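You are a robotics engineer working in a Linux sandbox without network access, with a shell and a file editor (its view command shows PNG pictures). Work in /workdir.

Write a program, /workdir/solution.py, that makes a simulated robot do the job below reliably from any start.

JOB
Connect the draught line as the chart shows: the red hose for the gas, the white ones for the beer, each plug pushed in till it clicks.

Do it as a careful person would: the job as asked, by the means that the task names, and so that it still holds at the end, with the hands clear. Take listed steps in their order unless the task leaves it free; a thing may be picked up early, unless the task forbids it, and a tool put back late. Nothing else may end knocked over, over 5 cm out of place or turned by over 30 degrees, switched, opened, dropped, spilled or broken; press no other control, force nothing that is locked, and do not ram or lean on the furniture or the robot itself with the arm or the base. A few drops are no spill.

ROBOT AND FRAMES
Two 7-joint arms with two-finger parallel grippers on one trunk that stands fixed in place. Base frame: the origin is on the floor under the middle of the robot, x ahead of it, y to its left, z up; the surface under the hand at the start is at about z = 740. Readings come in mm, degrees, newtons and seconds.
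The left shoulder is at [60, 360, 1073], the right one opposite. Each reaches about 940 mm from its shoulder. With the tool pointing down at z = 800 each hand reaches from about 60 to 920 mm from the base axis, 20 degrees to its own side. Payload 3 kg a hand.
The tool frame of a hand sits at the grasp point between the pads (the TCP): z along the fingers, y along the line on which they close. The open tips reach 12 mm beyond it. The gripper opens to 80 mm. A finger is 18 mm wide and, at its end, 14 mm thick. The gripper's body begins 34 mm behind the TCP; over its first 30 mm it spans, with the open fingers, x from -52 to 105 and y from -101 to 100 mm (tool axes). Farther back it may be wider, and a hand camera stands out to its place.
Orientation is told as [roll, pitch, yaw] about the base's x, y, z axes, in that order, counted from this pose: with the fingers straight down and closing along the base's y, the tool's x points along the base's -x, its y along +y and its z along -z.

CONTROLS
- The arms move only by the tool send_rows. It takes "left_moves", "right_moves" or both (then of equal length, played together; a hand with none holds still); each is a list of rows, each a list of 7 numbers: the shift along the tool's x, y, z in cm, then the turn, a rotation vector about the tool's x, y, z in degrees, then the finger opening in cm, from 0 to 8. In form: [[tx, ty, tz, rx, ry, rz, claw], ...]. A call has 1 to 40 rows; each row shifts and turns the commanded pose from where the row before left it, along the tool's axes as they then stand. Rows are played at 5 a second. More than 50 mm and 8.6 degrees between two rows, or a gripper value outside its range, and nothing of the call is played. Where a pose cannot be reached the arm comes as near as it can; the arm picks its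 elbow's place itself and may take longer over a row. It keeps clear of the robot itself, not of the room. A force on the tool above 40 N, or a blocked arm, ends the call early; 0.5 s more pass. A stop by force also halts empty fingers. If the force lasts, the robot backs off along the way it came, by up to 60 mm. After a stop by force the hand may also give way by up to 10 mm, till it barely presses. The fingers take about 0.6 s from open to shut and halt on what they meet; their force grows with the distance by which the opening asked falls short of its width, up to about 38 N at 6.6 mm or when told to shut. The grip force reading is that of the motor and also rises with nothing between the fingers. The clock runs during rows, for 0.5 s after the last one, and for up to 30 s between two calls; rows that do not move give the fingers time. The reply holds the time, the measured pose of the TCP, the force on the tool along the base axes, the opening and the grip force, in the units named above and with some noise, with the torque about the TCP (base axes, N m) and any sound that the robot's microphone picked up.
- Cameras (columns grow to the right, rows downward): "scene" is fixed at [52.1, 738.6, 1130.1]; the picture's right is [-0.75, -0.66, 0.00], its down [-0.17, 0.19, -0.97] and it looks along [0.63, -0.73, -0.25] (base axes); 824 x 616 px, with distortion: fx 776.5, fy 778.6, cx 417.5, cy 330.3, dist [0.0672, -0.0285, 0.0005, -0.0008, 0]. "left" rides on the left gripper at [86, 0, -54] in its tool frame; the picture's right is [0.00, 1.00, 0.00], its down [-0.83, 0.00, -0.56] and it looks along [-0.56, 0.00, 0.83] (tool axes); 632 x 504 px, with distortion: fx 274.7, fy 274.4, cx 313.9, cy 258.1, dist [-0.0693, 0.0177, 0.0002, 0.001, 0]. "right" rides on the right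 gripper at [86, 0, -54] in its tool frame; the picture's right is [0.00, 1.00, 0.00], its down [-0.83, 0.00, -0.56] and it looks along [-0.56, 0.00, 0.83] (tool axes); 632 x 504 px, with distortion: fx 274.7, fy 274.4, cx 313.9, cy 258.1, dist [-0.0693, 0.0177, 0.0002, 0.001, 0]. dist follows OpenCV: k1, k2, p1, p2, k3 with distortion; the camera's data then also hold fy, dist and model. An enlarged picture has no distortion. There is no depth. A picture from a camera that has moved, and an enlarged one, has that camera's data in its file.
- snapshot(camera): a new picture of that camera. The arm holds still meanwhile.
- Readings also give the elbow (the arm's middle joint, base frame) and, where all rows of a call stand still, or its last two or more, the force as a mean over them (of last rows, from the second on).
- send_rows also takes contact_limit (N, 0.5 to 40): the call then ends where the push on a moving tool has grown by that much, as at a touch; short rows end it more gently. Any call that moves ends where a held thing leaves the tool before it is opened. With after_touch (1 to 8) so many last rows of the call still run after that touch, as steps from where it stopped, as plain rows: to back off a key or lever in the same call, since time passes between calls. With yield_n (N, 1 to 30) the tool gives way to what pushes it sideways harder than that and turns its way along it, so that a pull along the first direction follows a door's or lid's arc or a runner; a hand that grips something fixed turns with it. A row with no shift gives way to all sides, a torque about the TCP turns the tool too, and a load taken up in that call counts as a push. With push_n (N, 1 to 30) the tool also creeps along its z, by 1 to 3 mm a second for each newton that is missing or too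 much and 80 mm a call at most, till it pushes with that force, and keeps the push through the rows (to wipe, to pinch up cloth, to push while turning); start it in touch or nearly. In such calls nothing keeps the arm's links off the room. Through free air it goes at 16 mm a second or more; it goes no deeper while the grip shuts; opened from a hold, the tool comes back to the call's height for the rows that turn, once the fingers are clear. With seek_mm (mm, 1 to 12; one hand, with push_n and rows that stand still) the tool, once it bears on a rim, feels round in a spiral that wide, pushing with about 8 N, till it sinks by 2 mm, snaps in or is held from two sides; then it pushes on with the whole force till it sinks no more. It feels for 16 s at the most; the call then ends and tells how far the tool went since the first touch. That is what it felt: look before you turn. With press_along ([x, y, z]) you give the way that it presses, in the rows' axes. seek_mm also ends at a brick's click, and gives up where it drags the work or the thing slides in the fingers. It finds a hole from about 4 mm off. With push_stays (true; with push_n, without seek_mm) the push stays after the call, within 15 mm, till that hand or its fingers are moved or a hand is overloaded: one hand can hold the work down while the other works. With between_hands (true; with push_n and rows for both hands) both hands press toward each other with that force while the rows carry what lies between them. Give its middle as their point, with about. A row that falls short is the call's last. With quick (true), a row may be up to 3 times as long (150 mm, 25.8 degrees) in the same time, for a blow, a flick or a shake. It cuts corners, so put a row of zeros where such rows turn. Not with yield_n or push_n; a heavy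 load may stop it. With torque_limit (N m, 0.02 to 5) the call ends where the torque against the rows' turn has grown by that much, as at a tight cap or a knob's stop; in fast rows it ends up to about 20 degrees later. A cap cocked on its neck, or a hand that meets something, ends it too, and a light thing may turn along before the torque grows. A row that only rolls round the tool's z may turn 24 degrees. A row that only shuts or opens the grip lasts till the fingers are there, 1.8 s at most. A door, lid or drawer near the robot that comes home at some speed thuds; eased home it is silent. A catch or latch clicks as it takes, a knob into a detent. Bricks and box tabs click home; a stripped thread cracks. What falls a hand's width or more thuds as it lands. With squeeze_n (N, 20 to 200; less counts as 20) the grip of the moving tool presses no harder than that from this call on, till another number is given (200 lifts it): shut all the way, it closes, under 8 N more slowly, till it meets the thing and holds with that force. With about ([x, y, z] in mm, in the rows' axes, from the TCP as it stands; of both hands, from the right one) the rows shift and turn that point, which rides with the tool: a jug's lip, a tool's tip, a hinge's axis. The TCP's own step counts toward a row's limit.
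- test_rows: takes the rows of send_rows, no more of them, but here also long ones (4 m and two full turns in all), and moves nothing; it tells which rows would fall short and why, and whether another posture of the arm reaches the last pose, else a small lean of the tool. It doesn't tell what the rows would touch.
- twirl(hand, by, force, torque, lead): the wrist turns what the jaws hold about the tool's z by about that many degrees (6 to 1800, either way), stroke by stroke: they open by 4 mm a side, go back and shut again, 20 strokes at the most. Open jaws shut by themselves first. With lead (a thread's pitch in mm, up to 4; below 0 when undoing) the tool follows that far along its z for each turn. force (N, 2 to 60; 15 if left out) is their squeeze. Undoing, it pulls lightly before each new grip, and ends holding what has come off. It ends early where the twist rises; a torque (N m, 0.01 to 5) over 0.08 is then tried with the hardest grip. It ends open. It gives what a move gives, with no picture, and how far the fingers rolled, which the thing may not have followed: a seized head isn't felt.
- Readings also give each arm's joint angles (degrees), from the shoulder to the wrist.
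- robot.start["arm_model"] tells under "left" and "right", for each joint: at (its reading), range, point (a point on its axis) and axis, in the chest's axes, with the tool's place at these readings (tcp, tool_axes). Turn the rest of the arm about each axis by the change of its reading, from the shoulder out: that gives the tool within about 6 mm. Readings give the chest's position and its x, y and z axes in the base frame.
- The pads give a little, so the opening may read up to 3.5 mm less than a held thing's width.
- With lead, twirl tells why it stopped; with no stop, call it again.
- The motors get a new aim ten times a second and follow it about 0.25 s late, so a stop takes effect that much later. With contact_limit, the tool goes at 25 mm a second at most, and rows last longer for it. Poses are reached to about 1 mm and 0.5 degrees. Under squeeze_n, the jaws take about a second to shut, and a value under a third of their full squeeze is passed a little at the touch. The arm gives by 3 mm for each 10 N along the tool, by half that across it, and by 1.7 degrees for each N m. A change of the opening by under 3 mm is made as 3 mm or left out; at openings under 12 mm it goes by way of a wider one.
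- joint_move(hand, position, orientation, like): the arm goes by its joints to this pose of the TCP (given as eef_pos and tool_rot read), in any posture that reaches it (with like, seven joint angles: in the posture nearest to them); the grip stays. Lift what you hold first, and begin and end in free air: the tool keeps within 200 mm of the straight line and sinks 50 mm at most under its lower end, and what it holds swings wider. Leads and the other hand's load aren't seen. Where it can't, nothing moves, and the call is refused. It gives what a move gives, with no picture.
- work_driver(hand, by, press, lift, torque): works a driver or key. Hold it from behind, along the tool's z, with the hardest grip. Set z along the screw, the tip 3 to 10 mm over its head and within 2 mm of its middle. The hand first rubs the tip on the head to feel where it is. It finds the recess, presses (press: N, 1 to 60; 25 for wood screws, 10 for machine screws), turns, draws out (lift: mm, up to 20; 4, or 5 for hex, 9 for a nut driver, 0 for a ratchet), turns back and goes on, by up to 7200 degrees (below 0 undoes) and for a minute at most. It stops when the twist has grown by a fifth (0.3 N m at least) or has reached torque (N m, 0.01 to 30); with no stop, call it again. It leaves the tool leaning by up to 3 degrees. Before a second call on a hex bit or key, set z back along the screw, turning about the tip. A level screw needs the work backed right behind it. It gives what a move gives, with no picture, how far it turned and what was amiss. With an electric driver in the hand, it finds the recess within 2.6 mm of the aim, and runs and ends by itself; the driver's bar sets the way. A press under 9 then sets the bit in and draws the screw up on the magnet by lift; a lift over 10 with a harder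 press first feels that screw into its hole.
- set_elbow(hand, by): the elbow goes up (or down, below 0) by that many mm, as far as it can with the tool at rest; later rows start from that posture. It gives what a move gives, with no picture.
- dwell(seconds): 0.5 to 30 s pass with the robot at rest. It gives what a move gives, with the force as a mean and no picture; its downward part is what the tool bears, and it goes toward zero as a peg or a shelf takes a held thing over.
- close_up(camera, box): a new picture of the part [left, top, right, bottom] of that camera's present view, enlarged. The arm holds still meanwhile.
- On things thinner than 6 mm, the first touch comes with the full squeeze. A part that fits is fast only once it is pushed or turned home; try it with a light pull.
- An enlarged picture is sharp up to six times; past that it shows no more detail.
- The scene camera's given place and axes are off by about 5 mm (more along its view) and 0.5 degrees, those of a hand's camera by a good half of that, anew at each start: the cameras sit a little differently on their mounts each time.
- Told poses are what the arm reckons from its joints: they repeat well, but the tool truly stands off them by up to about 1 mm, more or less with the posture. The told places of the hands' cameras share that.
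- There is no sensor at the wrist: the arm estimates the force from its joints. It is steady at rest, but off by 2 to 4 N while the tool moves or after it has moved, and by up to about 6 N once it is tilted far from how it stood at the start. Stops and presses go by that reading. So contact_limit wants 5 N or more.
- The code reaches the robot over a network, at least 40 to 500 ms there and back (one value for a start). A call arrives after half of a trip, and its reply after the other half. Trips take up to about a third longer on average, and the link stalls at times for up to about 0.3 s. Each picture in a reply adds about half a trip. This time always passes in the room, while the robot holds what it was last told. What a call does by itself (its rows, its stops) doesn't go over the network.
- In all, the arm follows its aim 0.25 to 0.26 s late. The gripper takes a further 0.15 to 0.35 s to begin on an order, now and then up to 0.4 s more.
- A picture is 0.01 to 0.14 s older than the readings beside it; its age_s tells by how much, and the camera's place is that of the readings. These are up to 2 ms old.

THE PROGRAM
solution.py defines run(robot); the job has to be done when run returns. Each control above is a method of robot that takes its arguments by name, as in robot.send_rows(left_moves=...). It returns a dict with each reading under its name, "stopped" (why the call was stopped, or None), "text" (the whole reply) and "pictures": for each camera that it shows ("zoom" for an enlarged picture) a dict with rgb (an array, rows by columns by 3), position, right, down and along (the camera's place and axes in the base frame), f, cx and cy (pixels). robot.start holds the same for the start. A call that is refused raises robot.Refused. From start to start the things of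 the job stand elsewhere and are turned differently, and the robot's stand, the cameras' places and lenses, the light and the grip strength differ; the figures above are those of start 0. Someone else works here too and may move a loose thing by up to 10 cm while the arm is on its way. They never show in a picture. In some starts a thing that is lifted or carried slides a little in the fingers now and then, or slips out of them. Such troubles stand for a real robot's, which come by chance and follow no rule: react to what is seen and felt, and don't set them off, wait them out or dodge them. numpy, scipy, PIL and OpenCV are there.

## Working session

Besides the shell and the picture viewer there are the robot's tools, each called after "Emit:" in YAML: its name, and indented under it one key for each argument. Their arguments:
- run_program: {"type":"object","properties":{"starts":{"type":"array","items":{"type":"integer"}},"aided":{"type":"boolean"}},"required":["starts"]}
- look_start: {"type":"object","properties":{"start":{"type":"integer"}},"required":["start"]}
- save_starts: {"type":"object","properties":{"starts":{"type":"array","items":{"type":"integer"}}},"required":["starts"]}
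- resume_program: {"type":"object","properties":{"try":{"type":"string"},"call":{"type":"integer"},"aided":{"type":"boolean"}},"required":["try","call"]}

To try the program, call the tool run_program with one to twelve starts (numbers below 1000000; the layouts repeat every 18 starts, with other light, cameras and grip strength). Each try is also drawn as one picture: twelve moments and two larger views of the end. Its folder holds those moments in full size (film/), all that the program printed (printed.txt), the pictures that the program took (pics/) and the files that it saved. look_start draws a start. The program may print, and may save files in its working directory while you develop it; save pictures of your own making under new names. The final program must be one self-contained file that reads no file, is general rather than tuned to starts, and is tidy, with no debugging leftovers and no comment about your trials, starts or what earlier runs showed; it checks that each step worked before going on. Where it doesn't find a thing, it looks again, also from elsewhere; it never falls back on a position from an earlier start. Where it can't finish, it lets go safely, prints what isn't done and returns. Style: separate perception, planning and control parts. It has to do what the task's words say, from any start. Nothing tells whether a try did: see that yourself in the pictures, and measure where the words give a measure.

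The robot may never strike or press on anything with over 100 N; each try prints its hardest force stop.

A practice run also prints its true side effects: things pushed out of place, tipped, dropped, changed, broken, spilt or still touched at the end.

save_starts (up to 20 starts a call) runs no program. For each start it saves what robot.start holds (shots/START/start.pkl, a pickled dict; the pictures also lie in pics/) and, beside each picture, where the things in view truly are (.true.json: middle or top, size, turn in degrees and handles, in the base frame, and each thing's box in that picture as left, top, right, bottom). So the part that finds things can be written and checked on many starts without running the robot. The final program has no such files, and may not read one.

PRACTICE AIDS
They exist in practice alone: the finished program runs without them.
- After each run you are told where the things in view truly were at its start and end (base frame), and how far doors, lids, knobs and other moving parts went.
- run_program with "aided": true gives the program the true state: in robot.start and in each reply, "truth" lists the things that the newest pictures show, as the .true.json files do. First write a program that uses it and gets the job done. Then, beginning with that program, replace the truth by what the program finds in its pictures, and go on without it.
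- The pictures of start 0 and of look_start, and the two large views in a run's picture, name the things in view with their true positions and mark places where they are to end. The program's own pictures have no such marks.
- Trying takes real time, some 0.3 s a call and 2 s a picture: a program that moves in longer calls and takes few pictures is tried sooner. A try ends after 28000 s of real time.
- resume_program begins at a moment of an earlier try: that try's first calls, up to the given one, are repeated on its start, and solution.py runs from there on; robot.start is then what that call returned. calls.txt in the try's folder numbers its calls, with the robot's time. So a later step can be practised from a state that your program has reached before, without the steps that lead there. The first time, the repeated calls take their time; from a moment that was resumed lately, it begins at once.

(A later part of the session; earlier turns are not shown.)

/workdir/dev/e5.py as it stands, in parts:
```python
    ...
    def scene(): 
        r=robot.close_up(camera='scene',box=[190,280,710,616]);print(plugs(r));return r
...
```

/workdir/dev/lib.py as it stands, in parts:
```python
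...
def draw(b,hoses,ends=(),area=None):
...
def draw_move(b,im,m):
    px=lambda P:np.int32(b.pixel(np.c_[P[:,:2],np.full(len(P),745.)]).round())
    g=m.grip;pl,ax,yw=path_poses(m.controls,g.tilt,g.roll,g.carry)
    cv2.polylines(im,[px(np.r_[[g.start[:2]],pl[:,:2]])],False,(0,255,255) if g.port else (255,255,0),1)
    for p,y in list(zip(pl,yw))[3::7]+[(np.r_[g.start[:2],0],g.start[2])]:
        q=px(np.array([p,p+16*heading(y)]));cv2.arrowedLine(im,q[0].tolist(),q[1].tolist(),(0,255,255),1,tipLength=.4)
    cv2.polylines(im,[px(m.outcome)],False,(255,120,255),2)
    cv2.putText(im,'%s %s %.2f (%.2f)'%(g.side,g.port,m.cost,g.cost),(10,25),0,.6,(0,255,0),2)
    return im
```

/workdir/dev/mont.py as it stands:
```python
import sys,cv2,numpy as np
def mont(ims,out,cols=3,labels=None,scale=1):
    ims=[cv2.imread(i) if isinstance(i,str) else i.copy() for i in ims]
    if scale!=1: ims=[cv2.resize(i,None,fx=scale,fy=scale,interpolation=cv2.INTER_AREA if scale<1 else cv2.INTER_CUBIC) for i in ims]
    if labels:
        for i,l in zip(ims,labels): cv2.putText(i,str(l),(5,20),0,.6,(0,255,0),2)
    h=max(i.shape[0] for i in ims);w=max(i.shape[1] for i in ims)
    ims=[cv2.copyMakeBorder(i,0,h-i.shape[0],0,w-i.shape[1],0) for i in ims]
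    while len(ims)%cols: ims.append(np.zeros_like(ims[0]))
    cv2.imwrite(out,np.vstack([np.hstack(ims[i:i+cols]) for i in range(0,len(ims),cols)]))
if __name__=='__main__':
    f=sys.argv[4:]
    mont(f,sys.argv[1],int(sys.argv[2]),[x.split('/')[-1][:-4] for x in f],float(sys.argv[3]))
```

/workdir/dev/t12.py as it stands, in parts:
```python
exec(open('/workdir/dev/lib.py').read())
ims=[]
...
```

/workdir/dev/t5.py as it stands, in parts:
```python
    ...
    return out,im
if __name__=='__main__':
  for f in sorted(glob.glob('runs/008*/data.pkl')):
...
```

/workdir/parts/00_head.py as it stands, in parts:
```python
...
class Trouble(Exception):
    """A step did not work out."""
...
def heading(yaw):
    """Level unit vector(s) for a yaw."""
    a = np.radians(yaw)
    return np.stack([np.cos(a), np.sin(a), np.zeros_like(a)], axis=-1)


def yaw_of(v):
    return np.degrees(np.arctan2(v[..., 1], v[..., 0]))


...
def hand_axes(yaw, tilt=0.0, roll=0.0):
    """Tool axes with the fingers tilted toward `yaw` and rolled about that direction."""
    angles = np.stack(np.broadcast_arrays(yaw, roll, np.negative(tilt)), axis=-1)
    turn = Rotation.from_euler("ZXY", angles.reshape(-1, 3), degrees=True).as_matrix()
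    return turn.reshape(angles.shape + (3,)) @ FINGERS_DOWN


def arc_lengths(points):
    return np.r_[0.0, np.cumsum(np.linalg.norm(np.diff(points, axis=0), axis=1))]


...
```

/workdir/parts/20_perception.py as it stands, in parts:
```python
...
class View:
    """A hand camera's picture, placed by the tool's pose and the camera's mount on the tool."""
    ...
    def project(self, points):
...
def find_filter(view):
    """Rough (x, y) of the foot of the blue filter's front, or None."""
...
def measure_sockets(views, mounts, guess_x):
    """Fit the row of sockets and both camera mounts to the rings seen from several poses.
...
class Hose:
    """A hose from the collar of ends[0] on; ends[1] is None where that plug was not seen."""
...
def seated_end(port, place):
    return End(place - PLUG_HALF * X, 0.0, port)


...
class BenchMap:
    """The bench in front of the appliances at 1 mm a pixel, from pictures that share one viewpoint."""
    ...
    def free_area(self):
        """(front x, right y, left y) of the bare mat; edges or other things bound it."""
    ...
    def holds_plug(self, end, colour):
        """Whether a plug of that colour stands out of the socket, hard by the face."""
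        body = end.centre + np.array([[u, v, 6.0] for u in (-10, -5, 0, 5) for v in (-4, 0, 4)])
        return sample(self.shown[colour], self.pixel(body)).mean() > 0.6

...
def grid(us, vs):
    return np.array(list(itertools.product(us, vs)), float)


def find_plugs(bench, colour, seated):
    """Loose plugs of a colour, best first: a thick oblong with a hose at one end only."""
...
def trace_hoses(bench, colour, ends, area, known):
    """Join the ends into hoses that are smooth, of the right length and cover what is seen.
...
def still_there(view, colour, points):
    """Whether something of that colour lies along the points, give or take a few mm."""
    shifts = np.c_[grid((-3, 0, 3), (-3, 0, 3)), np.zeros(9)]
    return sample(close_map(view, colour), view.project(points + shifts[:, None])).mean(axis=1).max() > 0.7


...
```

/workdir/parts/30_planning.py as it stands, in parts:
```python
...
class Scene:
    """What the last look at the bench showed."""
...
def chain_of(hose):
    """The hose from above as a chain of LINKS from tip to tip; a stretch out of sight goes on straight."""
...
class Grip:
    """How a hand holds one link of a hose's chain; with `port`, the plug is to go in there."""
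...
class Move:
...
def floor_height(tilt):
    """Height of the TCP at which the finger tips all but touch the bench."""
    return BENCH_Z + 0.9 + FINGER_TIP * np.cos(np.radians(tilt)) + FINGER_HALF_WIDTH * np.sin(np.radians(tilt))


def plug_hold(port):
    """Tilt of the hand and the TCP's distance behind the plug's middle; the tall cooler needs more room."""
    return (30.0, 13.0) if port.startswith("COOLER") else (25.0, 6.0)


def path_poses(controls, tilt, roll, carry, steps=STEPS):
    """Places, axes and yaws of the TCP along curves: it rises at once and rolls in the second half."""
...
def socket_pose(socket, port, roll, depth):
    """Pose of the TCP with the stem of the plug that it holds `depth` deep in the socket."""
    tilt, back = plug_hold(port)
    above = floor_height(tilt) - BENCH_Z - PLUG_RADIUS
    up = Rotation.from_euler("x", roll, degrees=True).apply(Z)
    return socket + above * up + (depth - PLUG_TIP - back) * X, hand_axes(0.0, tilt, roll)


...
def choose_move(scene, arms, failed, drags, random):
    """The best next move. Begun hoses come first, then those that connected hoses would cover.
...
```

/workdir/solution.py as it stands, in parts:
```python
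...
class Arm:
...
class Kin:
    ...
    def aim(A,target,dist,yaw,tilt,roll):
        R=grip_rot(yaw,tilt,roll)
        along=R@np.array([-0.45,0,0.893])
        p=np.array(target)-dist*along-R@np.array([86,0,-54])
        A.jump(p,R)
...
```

View /workdir/view/m.png

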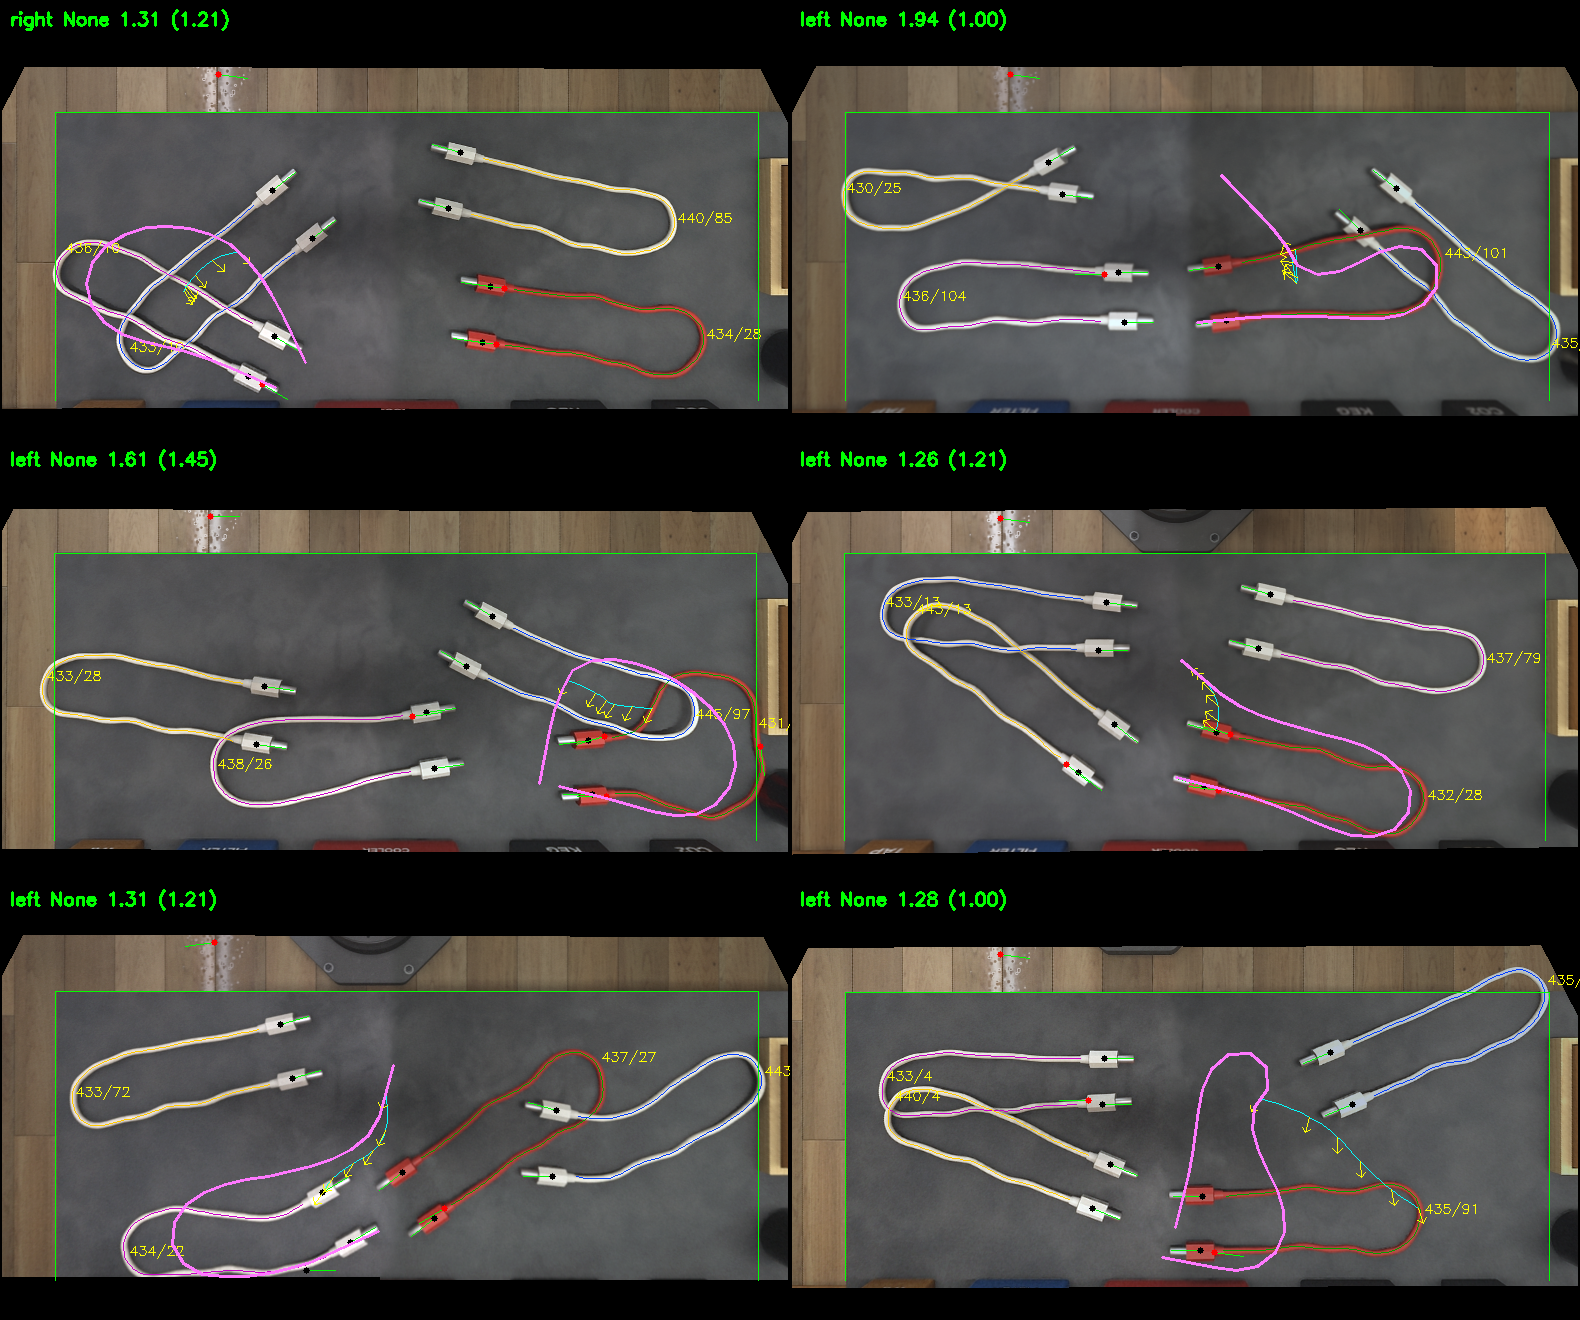

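```bash
cd /workdir && cat > parts/40_control.py <<'E'


# ---------------------------------------------------------------------------------------------
# Control
# ---------------------------------------------------------------------------------------------

CAMERA_MOUNT = np.array([86.0, 0.0, -54.0, 0.0, 0.0, 0.0])
HOVER_Z = BENCH_Z + 250
PUSH = 26.0


class Hand:
    """One arm with its gripper and camera. Rows count from the pose last told, which is kept here."""

    def __init__(self, robot, side):
        self.robot, self.side = robot, side
        self.arm = Arm(robot.start, side)
        self.mount = CAMERA_MOUNT
        self.clicked = False
        self.note(robot.start)
        self.aim, self.opening = (self.position, self.axes), 80.0
        self.lens = robot.start["pictures"][side]
        self.lens_axes = {key: self.axes.T @ self.lens[key] for key in ("right", "down", "along")}
        self.parked = False

    def note(self, reply):
        self.position = np.array(reply[self.side + "_eef_pos"], float)
        self.axes = Rotation.from_euler("xyz", reply[self.side + "_tool_rot"], degrees=True).as_matrix() @ FINGERS_DOWN
        self.width = reply[self.side + "_grip_width"]
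        self.clicked |= any(line.startswith("heard") and ("snap" in line or "click" in line)
                            for line in reply["text"].splitlines())

    def rows_through(self, poses, step, turn):
        place, axes = self.aim
        rows = []
        for goal, goal_axes in poses:
            whole = Rotation.from_matrix(axes.T @ goal_axes).as_rotvec(degrees=True)
            count = int(max(1, np.ceil(np.linalg.norm(goal - place) / step), np.ceil(np.linalg.norm(whole) / turn)))
            for _ in range(count):
                rows.append([*(axes.T @ (goal - place) / count / 10), *(whole / count), self.opening / 10])
                axes = axes @ Rotation.from_rotvec(whole / count, degrees=True).as_matrix()
            place = goal
        return np.array(rows).tolist()

    def send(self, rows, **options):
        """Play rows; returns whether they ran to their end."""
        self.parked = False
        for first in range(0, len(rows), 40):
            reply = self.robot.send_rows(**{self.side + "_moves": rows[first:first + 40]}, **options)
            self.note(reply)
            place, axes = self.aim
            for row in rows[first:first + 40]:
                place = place + 10 * axes @ row[:3]
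                axes = axes @ Rotation.from_rotvec(row[3:6], degrees=True).as_matrix()
            short = np.linalg.norm(place - self.position) > 4 or np.trace(axes.T @ self.axes) < 2.995
            self.aim = (self.position, self.axes) if reply["stopped"] or short or "push_n" in options else (place, axes)
            if reply["stopped"] or short and "push_n" not in options:
                return False
        return True

    def move(self, *poses, step=40.0, turn=8.0, **options):
        return self.send(self.rows_through(poses, step, turn), **options)

    def shift(self, offset, **options):
        return self.move((self.aim[0] + offset, self.aim[1]), **options)

    def in_reach(self, *poses):
        rows = self.rows_through(poses, 1000.0, 90.0)
        return "fall short" not in self.robot.test_rows(**{self.side + "_moves": rows})["text"]

    def grip(self, opening):
        self.opening = opening
        self.send([[0, 0, 0, 0, 0, 0, opening / 10]] * 2)

    def push(self, seek):
        """Press toward the appliances, feeling round by `seek` mm for the socket."""
        self.send([[0, 0, 0, 0, 0, 0, self.opening / 10]] * 5, push_n=PUSH, seek_mm=seek,
                  press_along=(self.axes.T @ X).tolist())

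    def rise(self):
        if self.position[2] < HOVER_Z - 5:
            self.shift((HOVER_Z - self.aim[0][2]) * Z)

    def jump(self, place, axes, yaw):
        """Go to a pose high above the bench, in the posture that suits that yaw."""
        self.parked = False
        posture, _ = self.arm.posture(place, axes, yaw)
        angles = Rotation.from_matrix(axes @ FINGERS_DOWN).as_euler("xyz", degrees=True)
        try:
            self.note(self.robot.joint_move(hand=self.side, position=place.tolist(), orientation=angles.tolist(),
                                            like=posture.tolist()))
        except self.robot.Refused as refusal:
            raise Trouble(f"the {self.side} hand cannot get there: {refusal}") from None
        if np.linalg.norm(self.position - place) > 5:
            self.aim = (self.position, self.axes)
            raise Trouble(f"the {self.side} hand stopped on its way")
        self.aim = (place, axes)

    def park(self):
        if not self.parked:
            self.rise()
            self.jump(np.array([350.0, -480.0 * self.arm.sign, BENCH_Z + 380]), FINGERS_DOWN, 0.0)
            self.parked = True

    def place_camera(self, eye, yaw, tilt, roll=0.0):
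        axes = hand_axes(yaw, tilt, roll)
        self.jump(eye - axes @ self.mount[:3], axes, yaw)

    def look(self, points=None):
        """A picture; with `points`, an enlarged one of the part that holds them."""
        if points is None:
            reply = self.robot.snapshot(camera=self.side)
        else:
            lens = dict(self.lens, **{key: self.axes @ axis for key, axis in self.lens_axes.items()})
            uv = View(lens, self.position, self.axes, self.mount).project(points)
            size = np.array(self.lens["rgb"].shape[1::-1])
            low = np.clip(uv.min(axis=0), 0, size - 60)
            high = np.clip(uv.max(axis=0), low + 60, size)
            reply = self.robot.close_up(camera=self.side, box=np.r_[low, high].astype(int).tolist())
        return View(next(iter(reply["pictures"].values())), self.position, self.axes, self.mount)

    def look_round(self, point, reach):
        return self.look(point + np.c_[grid((-reach, reach), (-reach, reach)), np.zeros(4)])


def take_plug(hand, move):
    """Look at the plug from two heights, then grip its body with the hand tilted along it.

    Returns how far the TCP is above the plug's axis.
    """
    grip, colour = move.grip, move.hose.colour
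    seen = move.hose.ends[grip.link > 0]
    _, back = plug_hold(grip.port)
    hand.jump(np.r_[grip.start[:2], HOVER_Z], hand_axes(grip.start[2]), grip.start[2])
    hand.opening = grip.opening
    if not hand.shift(-110 * Z):
        raise Trouble("the plug is out of reach")
    views = [hand.look_round(seen.centre, 40)]
    plug, contrast = fit_plug(views, colour, seen, 8)
    if contrast < 0.7 or abs(plug.yaw - seen.yaw) > 15:
        raise Trouble("the plug is not where it was")

    def grip_pose(height):
        return np.r_[(plug.centre - back * heading(plug.yaw))[:2], height], hand_axes(plug.yaw, grip.tilt)
    if not hand.move(grip_pose(floor_height(grip.tilt) + 55), step=20):
        raise Trouble("the plug is out of reach")
    views.append(hand.look_round(plug.centre, 30))
    plug, contrast = fit_plug(views, colour, plug, 2)
    if contrast < 0.65:
        raise Trouble("the plug has moved or does not lie flat")
    close_on(hand, move, grip_pose(floor_height(grip.tilt)))
    return hand.position[2] - BENCH_Z - PLUG_RADIUS


def take_link(hand, move):
    """Grip a plug or a stretch of hose with the hand upright, in order to pull it."""
    grip = move.grip
    place, axes = np.r_[grip.start[:2], floor_height(0.0)], hand_axes(grip.start[2])
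    hand.jump(np.r_[place[:2], HOVER_Z], axes, grip.start[2])
    hand.opening = grip.opening
    if not hand.move((place + 55 * Z, axes)):
        raise Trouble("the hose is out of reach")
    first, second = chain_of(move.hose)[grip.link:grip.link + 2]
    along = np.outer(np.linspace(-11, 11, 9), heading(yaw_of(second - first)))
    spot = np.r_[place[:2], BENCH_Z + (PLUG_RADIUS if grip.on_plug else HOSE_RADIUS)]
    if not still_there(hand.look_round(spot, 30), move.hose.colour, spot + along):
        raise Trouble("the hose is not where it was")
    close_on(hand, move, (place, axes))


def close_on(hand, move, pose):
    """Lower the open fingers to the bench and shut them, if the move can be played from there."""
    places, axes, _ = path_poses(move.controls, move.grip.tilt, move.grip.roll, move.grip.carry, steps=12)
    if not hand.in_reach(pose, *zip(places, axes)):
        raise Trouble("the move is out of reach")
    if not hand.move(pose, step=10, contact_limit=9) and hand.position[2] > pose[0][2] + 1.5:
        raise Trouble("the fingers met something")
    hand.grip(0.0)
    check_hold(hand, move.grip)


def check_hold(hand, grip):
    wanted = 2 * (PLUG_RADIUS if grip.on_plug else HOSE_RADIUS)
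    if not wanted - 3.5 < hand.width < wanted + 2.5:
        raise Trouble(f"the fingers are {hand.width:.0f} mm apart, not {wanted:.0f}")


def carry(hand, move):
    grip = move.grip
    places, axes, _ = path_poses(move.controls, grip.tilt, grip.roll, grip.carry, steps=16)
    lifted = (hand.aim[0] + grip.carry * Z, hand.aim[1])
    if not hand.move(lifted, *zip(places, axes), step=18, turn=7):
        raise Trouble("the carry was cut short")
    check_hold(hand, grip)


def plug_in(hand, socket, grip, above):
    """Push the plug in hand into the socket and let go of it; returns whether it clicked."""
    def pose(depth):
        place, axes = socket_pose(socket, grip.port, grip.roll, depth)
        return place + (above + BENCH_Z + PLUG_RADIUS - floor_height(grip.tilt)) * Z, axes

    hand.clicked = False
    for seek in (5, 9):
        hand.move(pose(-20), step=15)
        hand.move(pose(-3), step=10, contact_limit=8)
        check_hold(hand, grip)
        hand.push(seek)
        if hand.clicked or hand.position[0] > pose(9)[0][0]:
            break
    else:
        raise Trouble("the plug does not find the socket")
    hand.grip(PLUG_OPENING)
    if not hand.clicked:
        push_home(hand, socket, grip)
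    hand.shift(-50 * hand.axes[:, 2], step=15)
    return hand.clicked


def push_home(hand, socket, grip):
    """Take a plug that sticks in the socket by its collar and push on the back of its body."""
    place, axes = socket_pose(socket, grip.port, grip.roll, 0.0)
    collar = hand.position[0] - (PLUG_HALF - plug_hold(grip.port)[1]) - 19.0
    hand.move((np.r_[collar, hand.position[1:]], axes), step=8)
    hand.grip(0.0)
    if hand.width > 3:
        hand.push(1)
    hand.grip(PLUG_OPENING)


def set_down(hand, face_x, tilt):
    """Put down what the hand holds, clear of the appliances, and rise."""
    if hand.opening == 0 and hand.width > 2 and hand.position[2] > floor_height(tilt) + 10:
        hand.shift(min(face_x - 120 - hand.position[0], 0.0) * X, step=15)
        yaw = yaw_of(hand.axes[:, 1]) - 90
        hand.move((hand.aim[0], hand_axes(yaw, tilt)))
        hand.shift((floor_height(tilt) + 4 - hand.aim[0][2]) * Z, step=10, contact_limit=8)
    if hand.opening == 0:
        hand.grip(PLUG_OPENING)
    hand.rise()


def drop_off(hand, grip):
    """End a pull: lower the hand and open it."""
    hand.shift((3 - grip.carry) * Z, step=10, contact_limit=8)
    hand.grip(PLUG_OPENING if grip.on_plug else HOSE_OPENING)
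E
cat > parts/50_job.py <<'E'


# ---------------------------------------------------------------------------------------------
# The job
# ---------------------------------------------------------------------------------------------

# Views of the sockets, as for the right hand: offset along the row, distance, yaw, tilt, roll.
SOCKET_VIEWS = ((-20, 270, 0, 25, 0), (-50, 260, -30, 22, 0), (110, 260, 0, 28, 0),
                (80, 280, 35, 22, 0), (100, 280, 0, 12, 22), (0, 280, 0, 12, -22))
ROW_LENGTH = 340.0          # roughly, from the filter to the middle of the other half of the row
MOST_MOVES = 50


class Job:
    def __init__(self, robot):
        self.hands = {side: Hand(robot, side) for side in ("left", "right")}
        self.hand = self.hands["right"]
        self.random = np.random.default_rng(0)
        self.sockets = {}       # as each arm reckons them
        self.plugged = {}       # port: whether the plug that was left in it has clicked
        self.scene = None
        self.looks = 0

    def use(self, side):
        """Make that hand the working one; the other gets out of its way."""
        self.hands["left" if side == "right" else "right"].park()
        self.hand = self.hands[side]
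        self.hand.rise()
        return self.hand

    def find_sockets(self):
        for x, y in ((450, -150), (520, -60), (420, -260), (450, -150)):
            try:
                hand = self.use("right")
                hand.jump(np.array([x, y, BENCH_Z + 340.0]), FINGERS_DOWN, 0.0)
                rough = find_filter(hand.look())
                if rough is None:
                    raise Trouble("the filter is not in view")
                views = {side: self.view_sockets(side, rough) for side in ("right", "left")}
                self.sockets, mounts = measure_sockets(views, {s: h.mount for s, h in self.hands.items()}, rough[0])
            except Trouble as trouble:
                print("Looking again:", trouble)
            else:
                for side, hand in self.hands.items():
                    hand.mount = mounts[side]
                return
        raise Trouble("the sockets were not found")

    def view_sockets(self, side, rough):
        hand, views = self.use(side), []
        sign = hand.arm.sign
        for offset, distance, yaw, tilt, roll in SOCKET_VIEWS:
            target = np.array([rough[0], rough[1] + ROW_LENGTH * (side == "left") + sign * offset, BENCH_Z + 50])
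            sight = hand_axes(sign * yaw, tilt, sign * roll) @ [-0.45, 0.0, 0.893]
            hand.place_camera(target - distance * sight, sign * yaw, tilt, sign * roll)
            views.append(hand.look())
        return views

    def survey(self, aside=0.0):
        """Look down on the bench and trace the hoses."""
        hand = self.use(self.hand.side)
        sockets = self.sockets[hand.side]
        places = np.array(list(sockets.values()))
        face_x, middle = places[:, 0].mean(), (places[:, 1].min() + places[:, 1].max()) / 2
        hand.place_camera(np.array([face_x - 215, middle + aside, BENCH_Z + 420]), 0.0, -8.0)
        tiles = [hand.look(np.c_[grid((face_x - 340, face_x + 25), middle + np.array(ys)), np.full(4, BENCH_Z)])
                 for ys in ((-385, 12), (-12, 390))]
        bench = BenchMap(tiles, face_x, (middle - 395, middle + 395))
        area = self.scene.area if self.scene else bench.free_area()
        seated = [seated_end(port, sockets[port]) for port in self.plugged]
        seated = [end for end in seated if bench.holds_plug(end, COLOUR_OF[end.port])]
        hoses = []
        for colour in ("red", "white"):
            ends = [end for end in seated if COLOUR_OF[end.port] == colour] + find_plugs(bench, colour, seated)
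            hoses += trace_hoses(bench, colour, ends, area, self.scene.hoses if self.scene else [])
        self.scene = Scene(sockets, area, hoses, tuple(end.port for end in seated))

    def missing(self):
        """The lines of the chart that the last look does not show as connected and clicked."""
        done = [set(hose.ports) for hose in self.scene.hoses if all(self.plugged[port] for port in hose.ports)]
        return [ports for _, *ports in CHART if set(ports) not in done]

    def carry_out(self, move):
        grip = move.grip
        hand = self.use(grip.side)
        try:
            if grip.port:
                above = take_plug(hand, move)
                carry(hand, move)
                self.plugged[grip.port] = plug_in(hand, self.sockets[grip.side][grip.port], grip, above)
            else:
                take_link(hand, move)
                carry(hand, move)
                drop_off(hand, grip)
        finally:
            set_down(hand, self.scene.face_x, grip.tilt)

    def connect(self):
        arms = {side: hand.arm for side, hand in self.hands.items()}
        failed, drags, idle = [], 0, 0
        for _ in range(MOST_MOVES):
            self.survey(aside=(0, 70, -70, 130, -130)[idle % 5])
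            if not self.missing():
                return
            move = choose_move(self.scene, arms, failed, drags, self.random)
            if move is None:
                idle += 1
                if idle == 5:
                    return
                continue
            idle = 0
            try:
                self.carry_out(move)
                drags = 0 if move.grip.port else drags + 1
            except Trouble as trouble:
                print("Trying anew:", trouble)
                failed.append((move.grip.side, move.grip.start))

    def finish(self):
        for hand in self.hands.values():
            hand.park()


def run(robot):
    job = Job(robot)
    try:
        job.find_sockets()
        job.connect()
    except (Trouble, robot.Refused) as trouble:
        print("Giving up:", trouble)
    job.finish()
    missing = job.missing() if job.scene else [ports for _, *ports in CHART]
    for first, second in missing:
        print(f"Not done: {first} to {second}")
    if not missing:
        print("All four lines are connected.")
E
cat > dev/wrap.py <<'E'


# ===== dev wrapper =====
import pickle, time, traceback, builtins
np.set_printoptions(precision=1, suppress=True, linewidth=200)
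LOG = open('log.txt', 'w'); REC = []
def log(*a): LOG.write(' '.join(map(str, a)) + '\n'); LOG.flush()
def print(*a): log('PRINT', *a); builtins.print(*[str(x)[:60] for x in a])
_note = Hand.note
def note(self, r):
    _note(self, r)
    extra = [l for l in r['text'].split('\n') if not l.startswith(('t:', 'left_', 'right_', 'chest', 'left joints', 'right joints'))]
    log('  ', r.get('t'), self.side[0], self.position, r[self.side + '_tool_rot'], 'F', r[self.side + '_force'], 'w', self.width, 'J', [int(a) for a in r[self.side + '_joint angles']], *extra)
Hand.note = note
_BM = BenchMap.__init__
def bm(self, tiles, *a):
    _BM(self, tiles, *a); REC.append(('bench', [(t.picture, t.tool_position, t.tool_axes) for t in tiles], a))
BenchMap.__init__ = bm
_survey = Job.survey
def survey(self, **k):
    _survey(self, **k); s = self.scene
    REC.append(('scene', dict(sockets=s.sockets, area=s.area, taken=s.taken, mount=self.hand.mount, plugged=dict(self.plugged), hoses=[(h.colour, [e and vars(e) for e in h.ends], h.points, h.certainty) for h in s.hoses])))
    log('SCENE', s.taken, [(h.colour[0], h.ports, int(arc_lengths(h.points)[-1]), int(h.certainty), h.ends[1] is not None) for h in s.hoses])
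Job.survey = survey
_co = Job.carry_out
def co(self, m):
    g = m.grip; rec = dict(hose=[h is m.hose for h in self.scene.hoses].index(True), grip=vars(g), controls=m.controls, cost=m.cost, outcome=m.outcome, ok=False)
    REC.append(('move', rec)); log('MOVE', m.hose.colour, g.side, g.port, 'link', g.link, g.start, 'cost %.2f %.2f' % (m.cost, g.cost), m.controls[3])
    _co(self, m); rec['ok'] = True
Job.carry_out = co
_fp = fit_plug
def fit_plug(views, colour, guess, search):
    p, q = _fp(views, colour, guess, search); log('   FIT', p.centre, round(p.yaw, 1), 'from', guess.centre, round(guess.yaw, 1), 'q %.2f' % q); return p, q
_run = run
def run(robot):
    t0 = time.process_time()
    try: _run(robot)
    except Exception: log(traceback.format_exc()); builtins.print(traceback.format_exc()[-600:])
    pickle.dump(dict(start={k: v for k, v in robot.start.items() if k != 'pictures'}, rec=REC), open('rec.pkl', 'wb'))
    builtins.print(''.join(('I' if r[1]['grip']['port'] else 'd') + ('' if r[1]['ok'] else '!') for r in REC if r[0] == 'move'), 'cpu', int(time.process_time() - t0))
E
cat > dev/build.sh <<'E'
cd /workdir; cat parts/*.py > solution.py; for f in "$@"; do cat dev/$f.py >> solution.py; done; python3 -c "import ast;ast.parse(open('solution.py').read())"
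E
cat > dev/show.py <<'E'
exec(open('/workdir/dev/lib.py').read())
def load(run):
    D=pickle.load(open(run+'/rec.pkl','rb'));out=[]
    for r in D['rec']:
        if r[0]=='bench': out.append(dict(tiles=r[1],args=r[2],move=None))
        if r[0]=='scene':
            s=r[1];o=out[-1];o['raw']=s
            o['scene']=Scene(s['sockets'],s['area'],[Hose(c,tuple(e and End(**e) for e in E),p,ce) for c,E,p,ce in s['hoses']],s['taken'])
        if r[0]=='move':
            m=r[1];o=out[-1];o['move']=Move(o['scene'].hoses[m['hose']],Grip(**m['grip']),m['controls'],m['cost'],m['outcome']);o['ok']=m['ok']
    return D['start'],[o for o in out if 'scene' in o]
def bench_of(o): return BenchMap([View(*t,o['raw']['mount']) for t in o['tiles']],*o['args'])
if __name__=='__main__':
    st,O=load(sys.argv[1]);ims=[]
    a,z=(int(sys.argv[2]),int(sys.argv[3])) if len(sys.argv)>2 else (0,99)
    for k,o in list(enumerate(O))[a:z]:
        b=bench_of(o);s=o['scene'];im=draw(b,s.hoses,[e for h in s.hoses for e in h.ends if e],s.area)
        im=im.copy()
        if o['move']:
            im[:60]=0;draw_move(b,im,o['move']);im[40:70]=im[5:35]
        cv2.putText(im,'%d %s'%(k,'' if o.get('ok',True) else 'FAILED'),(640,62),0,.7,(0,255,255),2)
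        ims.append(im[40:])
    n=len(ims);mont(ims,'view/m.png',2 if n<=6 else 3,scale=1 if n<=6 else .8)
E
sh dev/build.sh wrap; wc -l solution.py
```

```text
1531 solution.py
```

Emit:
run_program:
  starts: [0]

```text
start 0: the program ran to its end; ended at 463 s after 246 calls; force stops 0; side effects: beer plug a on the floor; beer plug b on the floor; picture: runs/009_start0/film.png
truly, at the start (base frame, mm): red hose middle [642.0, 176.0, 744.0]; hose plug middle [573.0, 66.0, 748.0], turned -22.0 degrees; hose plug middle [622.0, 40.0, 748.0], turned -19.0 degrees; white hose middle [482.0, 223.0, 744.0]; hose plug middle [448.0, 93.0, 748.0], turned 1.0 degrees; hose plug middle [504.0, 90.0, 748.0], turned 1.0 degrees; white hose middle [599.0, -208.0, 744.0]; hose plug middle [579.0, -75.0, 748.0], turned 0.0 degrees; hose plug middle [635.0, -79.0, 748.0], turned 0.0 degrees; white hose middle [491.0, -154.0, 744.0]; hose plug middle [476.0, -20.0, 748.0], turned -2.0 degrees; hose plug middle [532.0, -26.0, 748.0], turned -2.0 degrees; notched divider middle [515.0, 395.0, 780.0], turned 0.0 degrees; stubby bottle middle [647.0, 407.0, 824.0], turned -15.0 degrees; thumb nut middle [462.0, 480.0, 747.0], turned -90.0 degrees; locking peg middle [517.0, 496.0, 749.0], turned -90.0 degrees
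truly, at the end (base frame, mm): red hose middle [552.0, 240.0, 769.0]; hose plug middle [679.0, 199.0, 792.0], turned -89.0 degrees; hose plug middle [679.0, 300.0, 792.0], turned -89.0 degrees; white hose middle [572.0, 16.0, 779.0]; hose plug middle [679.0, -126.0, 792.0], turned -95.0 degrees; hose plug middle [679.0, 151.0, 791.0], turned 120.0 degrees; white hose middle [627.0, -364.0, 25.0]; hose plug middle [496.0, -357.0, 8.0], turned 87.0 degrees; hose plug middle [502.0, -397.0, 10.0], turned 101.0 degrees; white hose middle [560.0, -68.0, 768.0]; hose plug middle [679.0, 37.0, 792.0], turned -89.0 degrees; hose plug middle [679.0, -174.0, 792.0], turned -82.0 degrees; notched divider middle [515.0, 395.0, 780.0], turned 0.0 degrees; locking peg middle [517.0, 496.0, 749.0], turned -90.0 degrees; locking peg middle [565.0, 512.0, 749.0], turned -90.0 degrees; stubby bottle middle [647.0, 493.0, 824.0], turned -40.0 degrees
Trying anew: the plug is not where it was
Not done: COOLER OUT to TAP IN
dIdIII!dIddIdI cpu 79
```

```bash
cd /workdir && export OMP_NUM_THREADS=1; python3 dev/show.py runs/009_start0; grep -v "^   [0-9]" runs/009_start0/log.txt | cut -c1-200
```

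```text
SCENE () [('r', [], 433, 29, True), ('w', [], 432, 103, True), ('w', [], 437, 101, True), ('w', [], 433, 109, True)]
MOVE red right None link 21 [577.2  69.3  67.5] cost 1.97 1.05 [570.2  49.9 124.7]
SCENE () [('r', [], 438, 83, True), ('w', [], 433, 25, True), ('w', [], 432, 106, True), ('w', [], 433, 99, True)]
MOVE white right FILTER OUT link 21 [531.6 -36.   82.5] cost 1.80 0.00 [ 613.7 -173.4    0. ]
   FIT [531.2 -28.3 748.3] 84.2 from [532.2 -29.5 748.3] 82.5 q 0.82
   FIT [530.9 -28.8 749.4] 84.0 from [531.2 -28.3 748.3] 84.2 q 0.81
SCENE ('FILTER OUT',) [('r', [], 442, 20, True), ('w', ['FILTER OUT'], 437, 5, True), ('w', [], 433, 5, True), ('w', [], 437, 98, True)]
MOVE white right None link 15 [ 457.6 -150.7   71. ] cost 1.04 1.00 [ 461.2 -139.2   68.9]
SCENE ('FILTER OUT',) [('r', [], 438, 97, True), ('w', ['FILTER OUT'], 440, 10, True), ('w', [], 437, 95, True), ('w', [], 433, 10, True)]
MOVE white right COOLER IN link 21 [503.1 -16.2  75. ] cost 0.67 0.00 [606.7  37.8   0. ]
   FIT [507.3  -2.6 748.3] 75.9 from [506.4  -3.7 748.3] 75.0 q 0.90
   FIT [506.8  -2.9 748.6] 75.6 from [507.3  -2.6 748.3] 75.9 q 0.89
SCENE ('FILTER OUT', 'COOLER IN') [('r', [], 442, 16, True), ('w', ['FILTER OUT', 'COOLER IN'], 443, 16, True), ('w', [], 433, 28, True), ('w', [], 433, 35, True)]
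MOVE white left KEG BEER link 21 [506.4 102.2 -90. ] cost 1.80 0.00 [613.7 151.6   0. ]
   FIT [505.3  91.4 748.3] -93.2 from [506.4  95.5 748.3] -90.0 q 0.93
   FIT [505.2  91.9 749.1] -93.2 from [505.3  91.4 748.3] -93.2 q 0.70
SCENE ('FILTER OUT', 'COOLER IN', 'KEG BEER') [('r', [], 435, 27, True), ('w', ['FILTER OUT', 'COOLER IN'], 443, 25, True), ('w', ['KEG BEER'], 444, 20, True), ('w', [], 437, 43, True)]
MOVE white left FILTER IN link 21 [527.1   6.  -60. ] cost 1.47 1.17 [ 613.  -125.9    0. ]
   FIT [531.2  -4.9 748.3] -64.9 from [529.6   1.8 748.3] -60.0 q 0.68
PRINT Trying anew: the plug is not where it was
SCENE ('FILTER OUT', 'COOLER IN', 'KEG BEER') [('r', [], 435, 26, True), ('w', ['FILTER OUT', 'COOLER IN'], 443, 23, True), ('w', ['KEG BEER'], 440, 22, True), ('w', [], 437, 29, True)]
MOVE white right None link 19 [505.1  54.5 111.2] cost 1.06 1.00 [477.5  64.3 108.5]
SCENE ('FILTER OUT', 'COOLER IN', 'KEG BEER') [('r', [], 431, 13, True), ('w', ['FILTER OUT', 'COOLER IN'], 443, 22, True), ('w', ['KEG BEER'], 442, 20, True), ('w', [], 433, 25, True)]
MOVE white left FILTER IN link 21 [495.7  12.2 -82.5] cost 0.36 0.00 [ 613.7 -125.4    0. ]
   FIT [497.3   3.6 748.3] -79.6 from [496.5   6.3 748.3] -82.5 q 0.94
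   FIT [497.2   4.2 749.2] -79.7 from [497.3   3.6 748.3] -79.6 q 0.78
SCENE ('FILTER OUT', 'COOLER IN', 'KEG BEER', 'FILTER IN') [('r', [], 435, 22, True), ('w', ['FILTER OUT', 'COOLER IN'], 442, 17, True), ('w', ['KEG BEER', 'FILTER IN'], 454, 14, True), ('w', [], 433,
MOVE white right None link 13 [ 567.7 -264.5   97.2] cost 1.50 1.00 [ 412.4 -302.4  127.5]
SCENE ('FILTER OUT', 'COOLER IN', 'KEG BEER', 'FILTER IN') [('r', [], 435, 24, True), ('w', ['FILTER OUT', 'COOLER IN'], 443, 7, True), ('w', ['KEG BEER', 'FILTER IN'], 451, 2, True), ('w', [], 441, 2
MOVE red right None link 5 [527.1 157.4 113.4] cost 2.74 1.00 [423.9 193.  130.1]
SCENE ('FILTER OUT', 'COOLER IN', 'KEG BEER', 'FILTER IN') [('r', [], 436, 32, True), ('w', ['FILTER OUT', 'COOLER IN'], 443, 9, True), ('w', ['KEG BEER', 'FILTER IN'], 451, 14, True), ('w', [], 441, 
MOVE red left CO2 OUT link 21 [546.4 130.1 -52.5] cost 2.13 1.00 [613.7 296.4   0. ]
   FIT [548.7 122.7 748.3] -55.6 from [550.1 125.3 748.3] -52.5 q 1.00
   FIT [548.  123.1 749.3] -55.6 from [548.7 122.7 748.3] -55.6 q 0.99
SCENE ('FILTER OUT', 'COOLER IN', 'KEG BEER', 'FILTER IN', 'CO2 OUT') [('r', ['CO2 OUT'], 444, 17, True), ('w', ['FILTER OUT', 'COOLER IN'], 443, 7, True), ('w', ['KEG BEER', 'FILTER IN'], 451, 15, Tr
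MOVE red left None link 19 [530.2 134.3 -65.1] cost 1.06 1.00 [505.3 165.5 -73.6]
SCENE ('FILTER OUT', 'COOLER IN', 'KEG BEER', 'FILTER IN', 'CO2 OUT') [('r', ['CO2 OUT'], 450, 15, True), ('w', ['FILTER OUT', 'COOLER IN'], 443, 11, True), ('w', ['KEG BEER', 'FILTER IN'], 451, 14, T
MOVE red left KEG GAS link 21 [524.1 114.8 -75. ] cost 0.24 0.08 [613. 199.   0.]
   FIT [524.2 106.5 748.3] -80.8 from [525.6 109.  748.3] -75.0 q 1.00
   FIT [524.1 107.  748.9] -80.0 from [524.2 106.5 748.3] -80.8 q 1.00
SCENE ('FILTER OUT', 'COOLER IN', 'KEG BEER', 'FILTER IN', 'CO2 OUT', 'KEG GAS') [('r', ['CO2 OUT', 'KEG GAS'], 454, 15, True), ('w', ['FILTER OUT', 'COOLER IN'], 446, 19, True), ('w', ['KEG BEER', 'F
SCENE ('FILTER OUT', 'COOLER IN', 'KEG BEER', 'FILTER IN', 'CO2 OUT', 'KEG GAS') [('r', ['CO2 OUT', 'KEG GAS'], 448, 25, True), ('w', ['FILTER OUT', 'COOLER IN'], 443, 11, True), ('w', ['KEG BEER', 'F
SCENE ('FILTER OUT', 'COOLER IN', 'KEG BEER', 'FILTER IN', 'CO2 OUT', 'KEG GAS') [('r', ['CO2 OUT', 'KEG GAS'], 455, 16, True), ('w', ['FILTER OUT', 'COOLER IN'], 443, 10, True), ('w', ['KEG BEER', 'F
SCENE ('FILTER OUT', 'COOLER IN', 'KEG BEER', 'FILTER IN', 'CO2 OUT', 'KEG GAS') [('r', ['CO2 OUT', 'KEG GAS'], 445, 27, True), ('w', ['FILTER OUT', 'COOLER IN'], 447, 11, True), ('w', ['KEG BEER', 'F
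SCENE ('FILTER OUT', 'COOLER IN', 'KEG BEER', 'FILTER IN', 'CO2 OUT', 'KEG GAS') [('r', ['CO2 OUT', 'KEG GAS'], 458, 12, True), ('w', ['FILTER OUT', 'COOLER IN'], 443, 4, True), ('w', ['KEG BEER', 'FI
PRINT Not done: COOLER OUT to TAP IN
```

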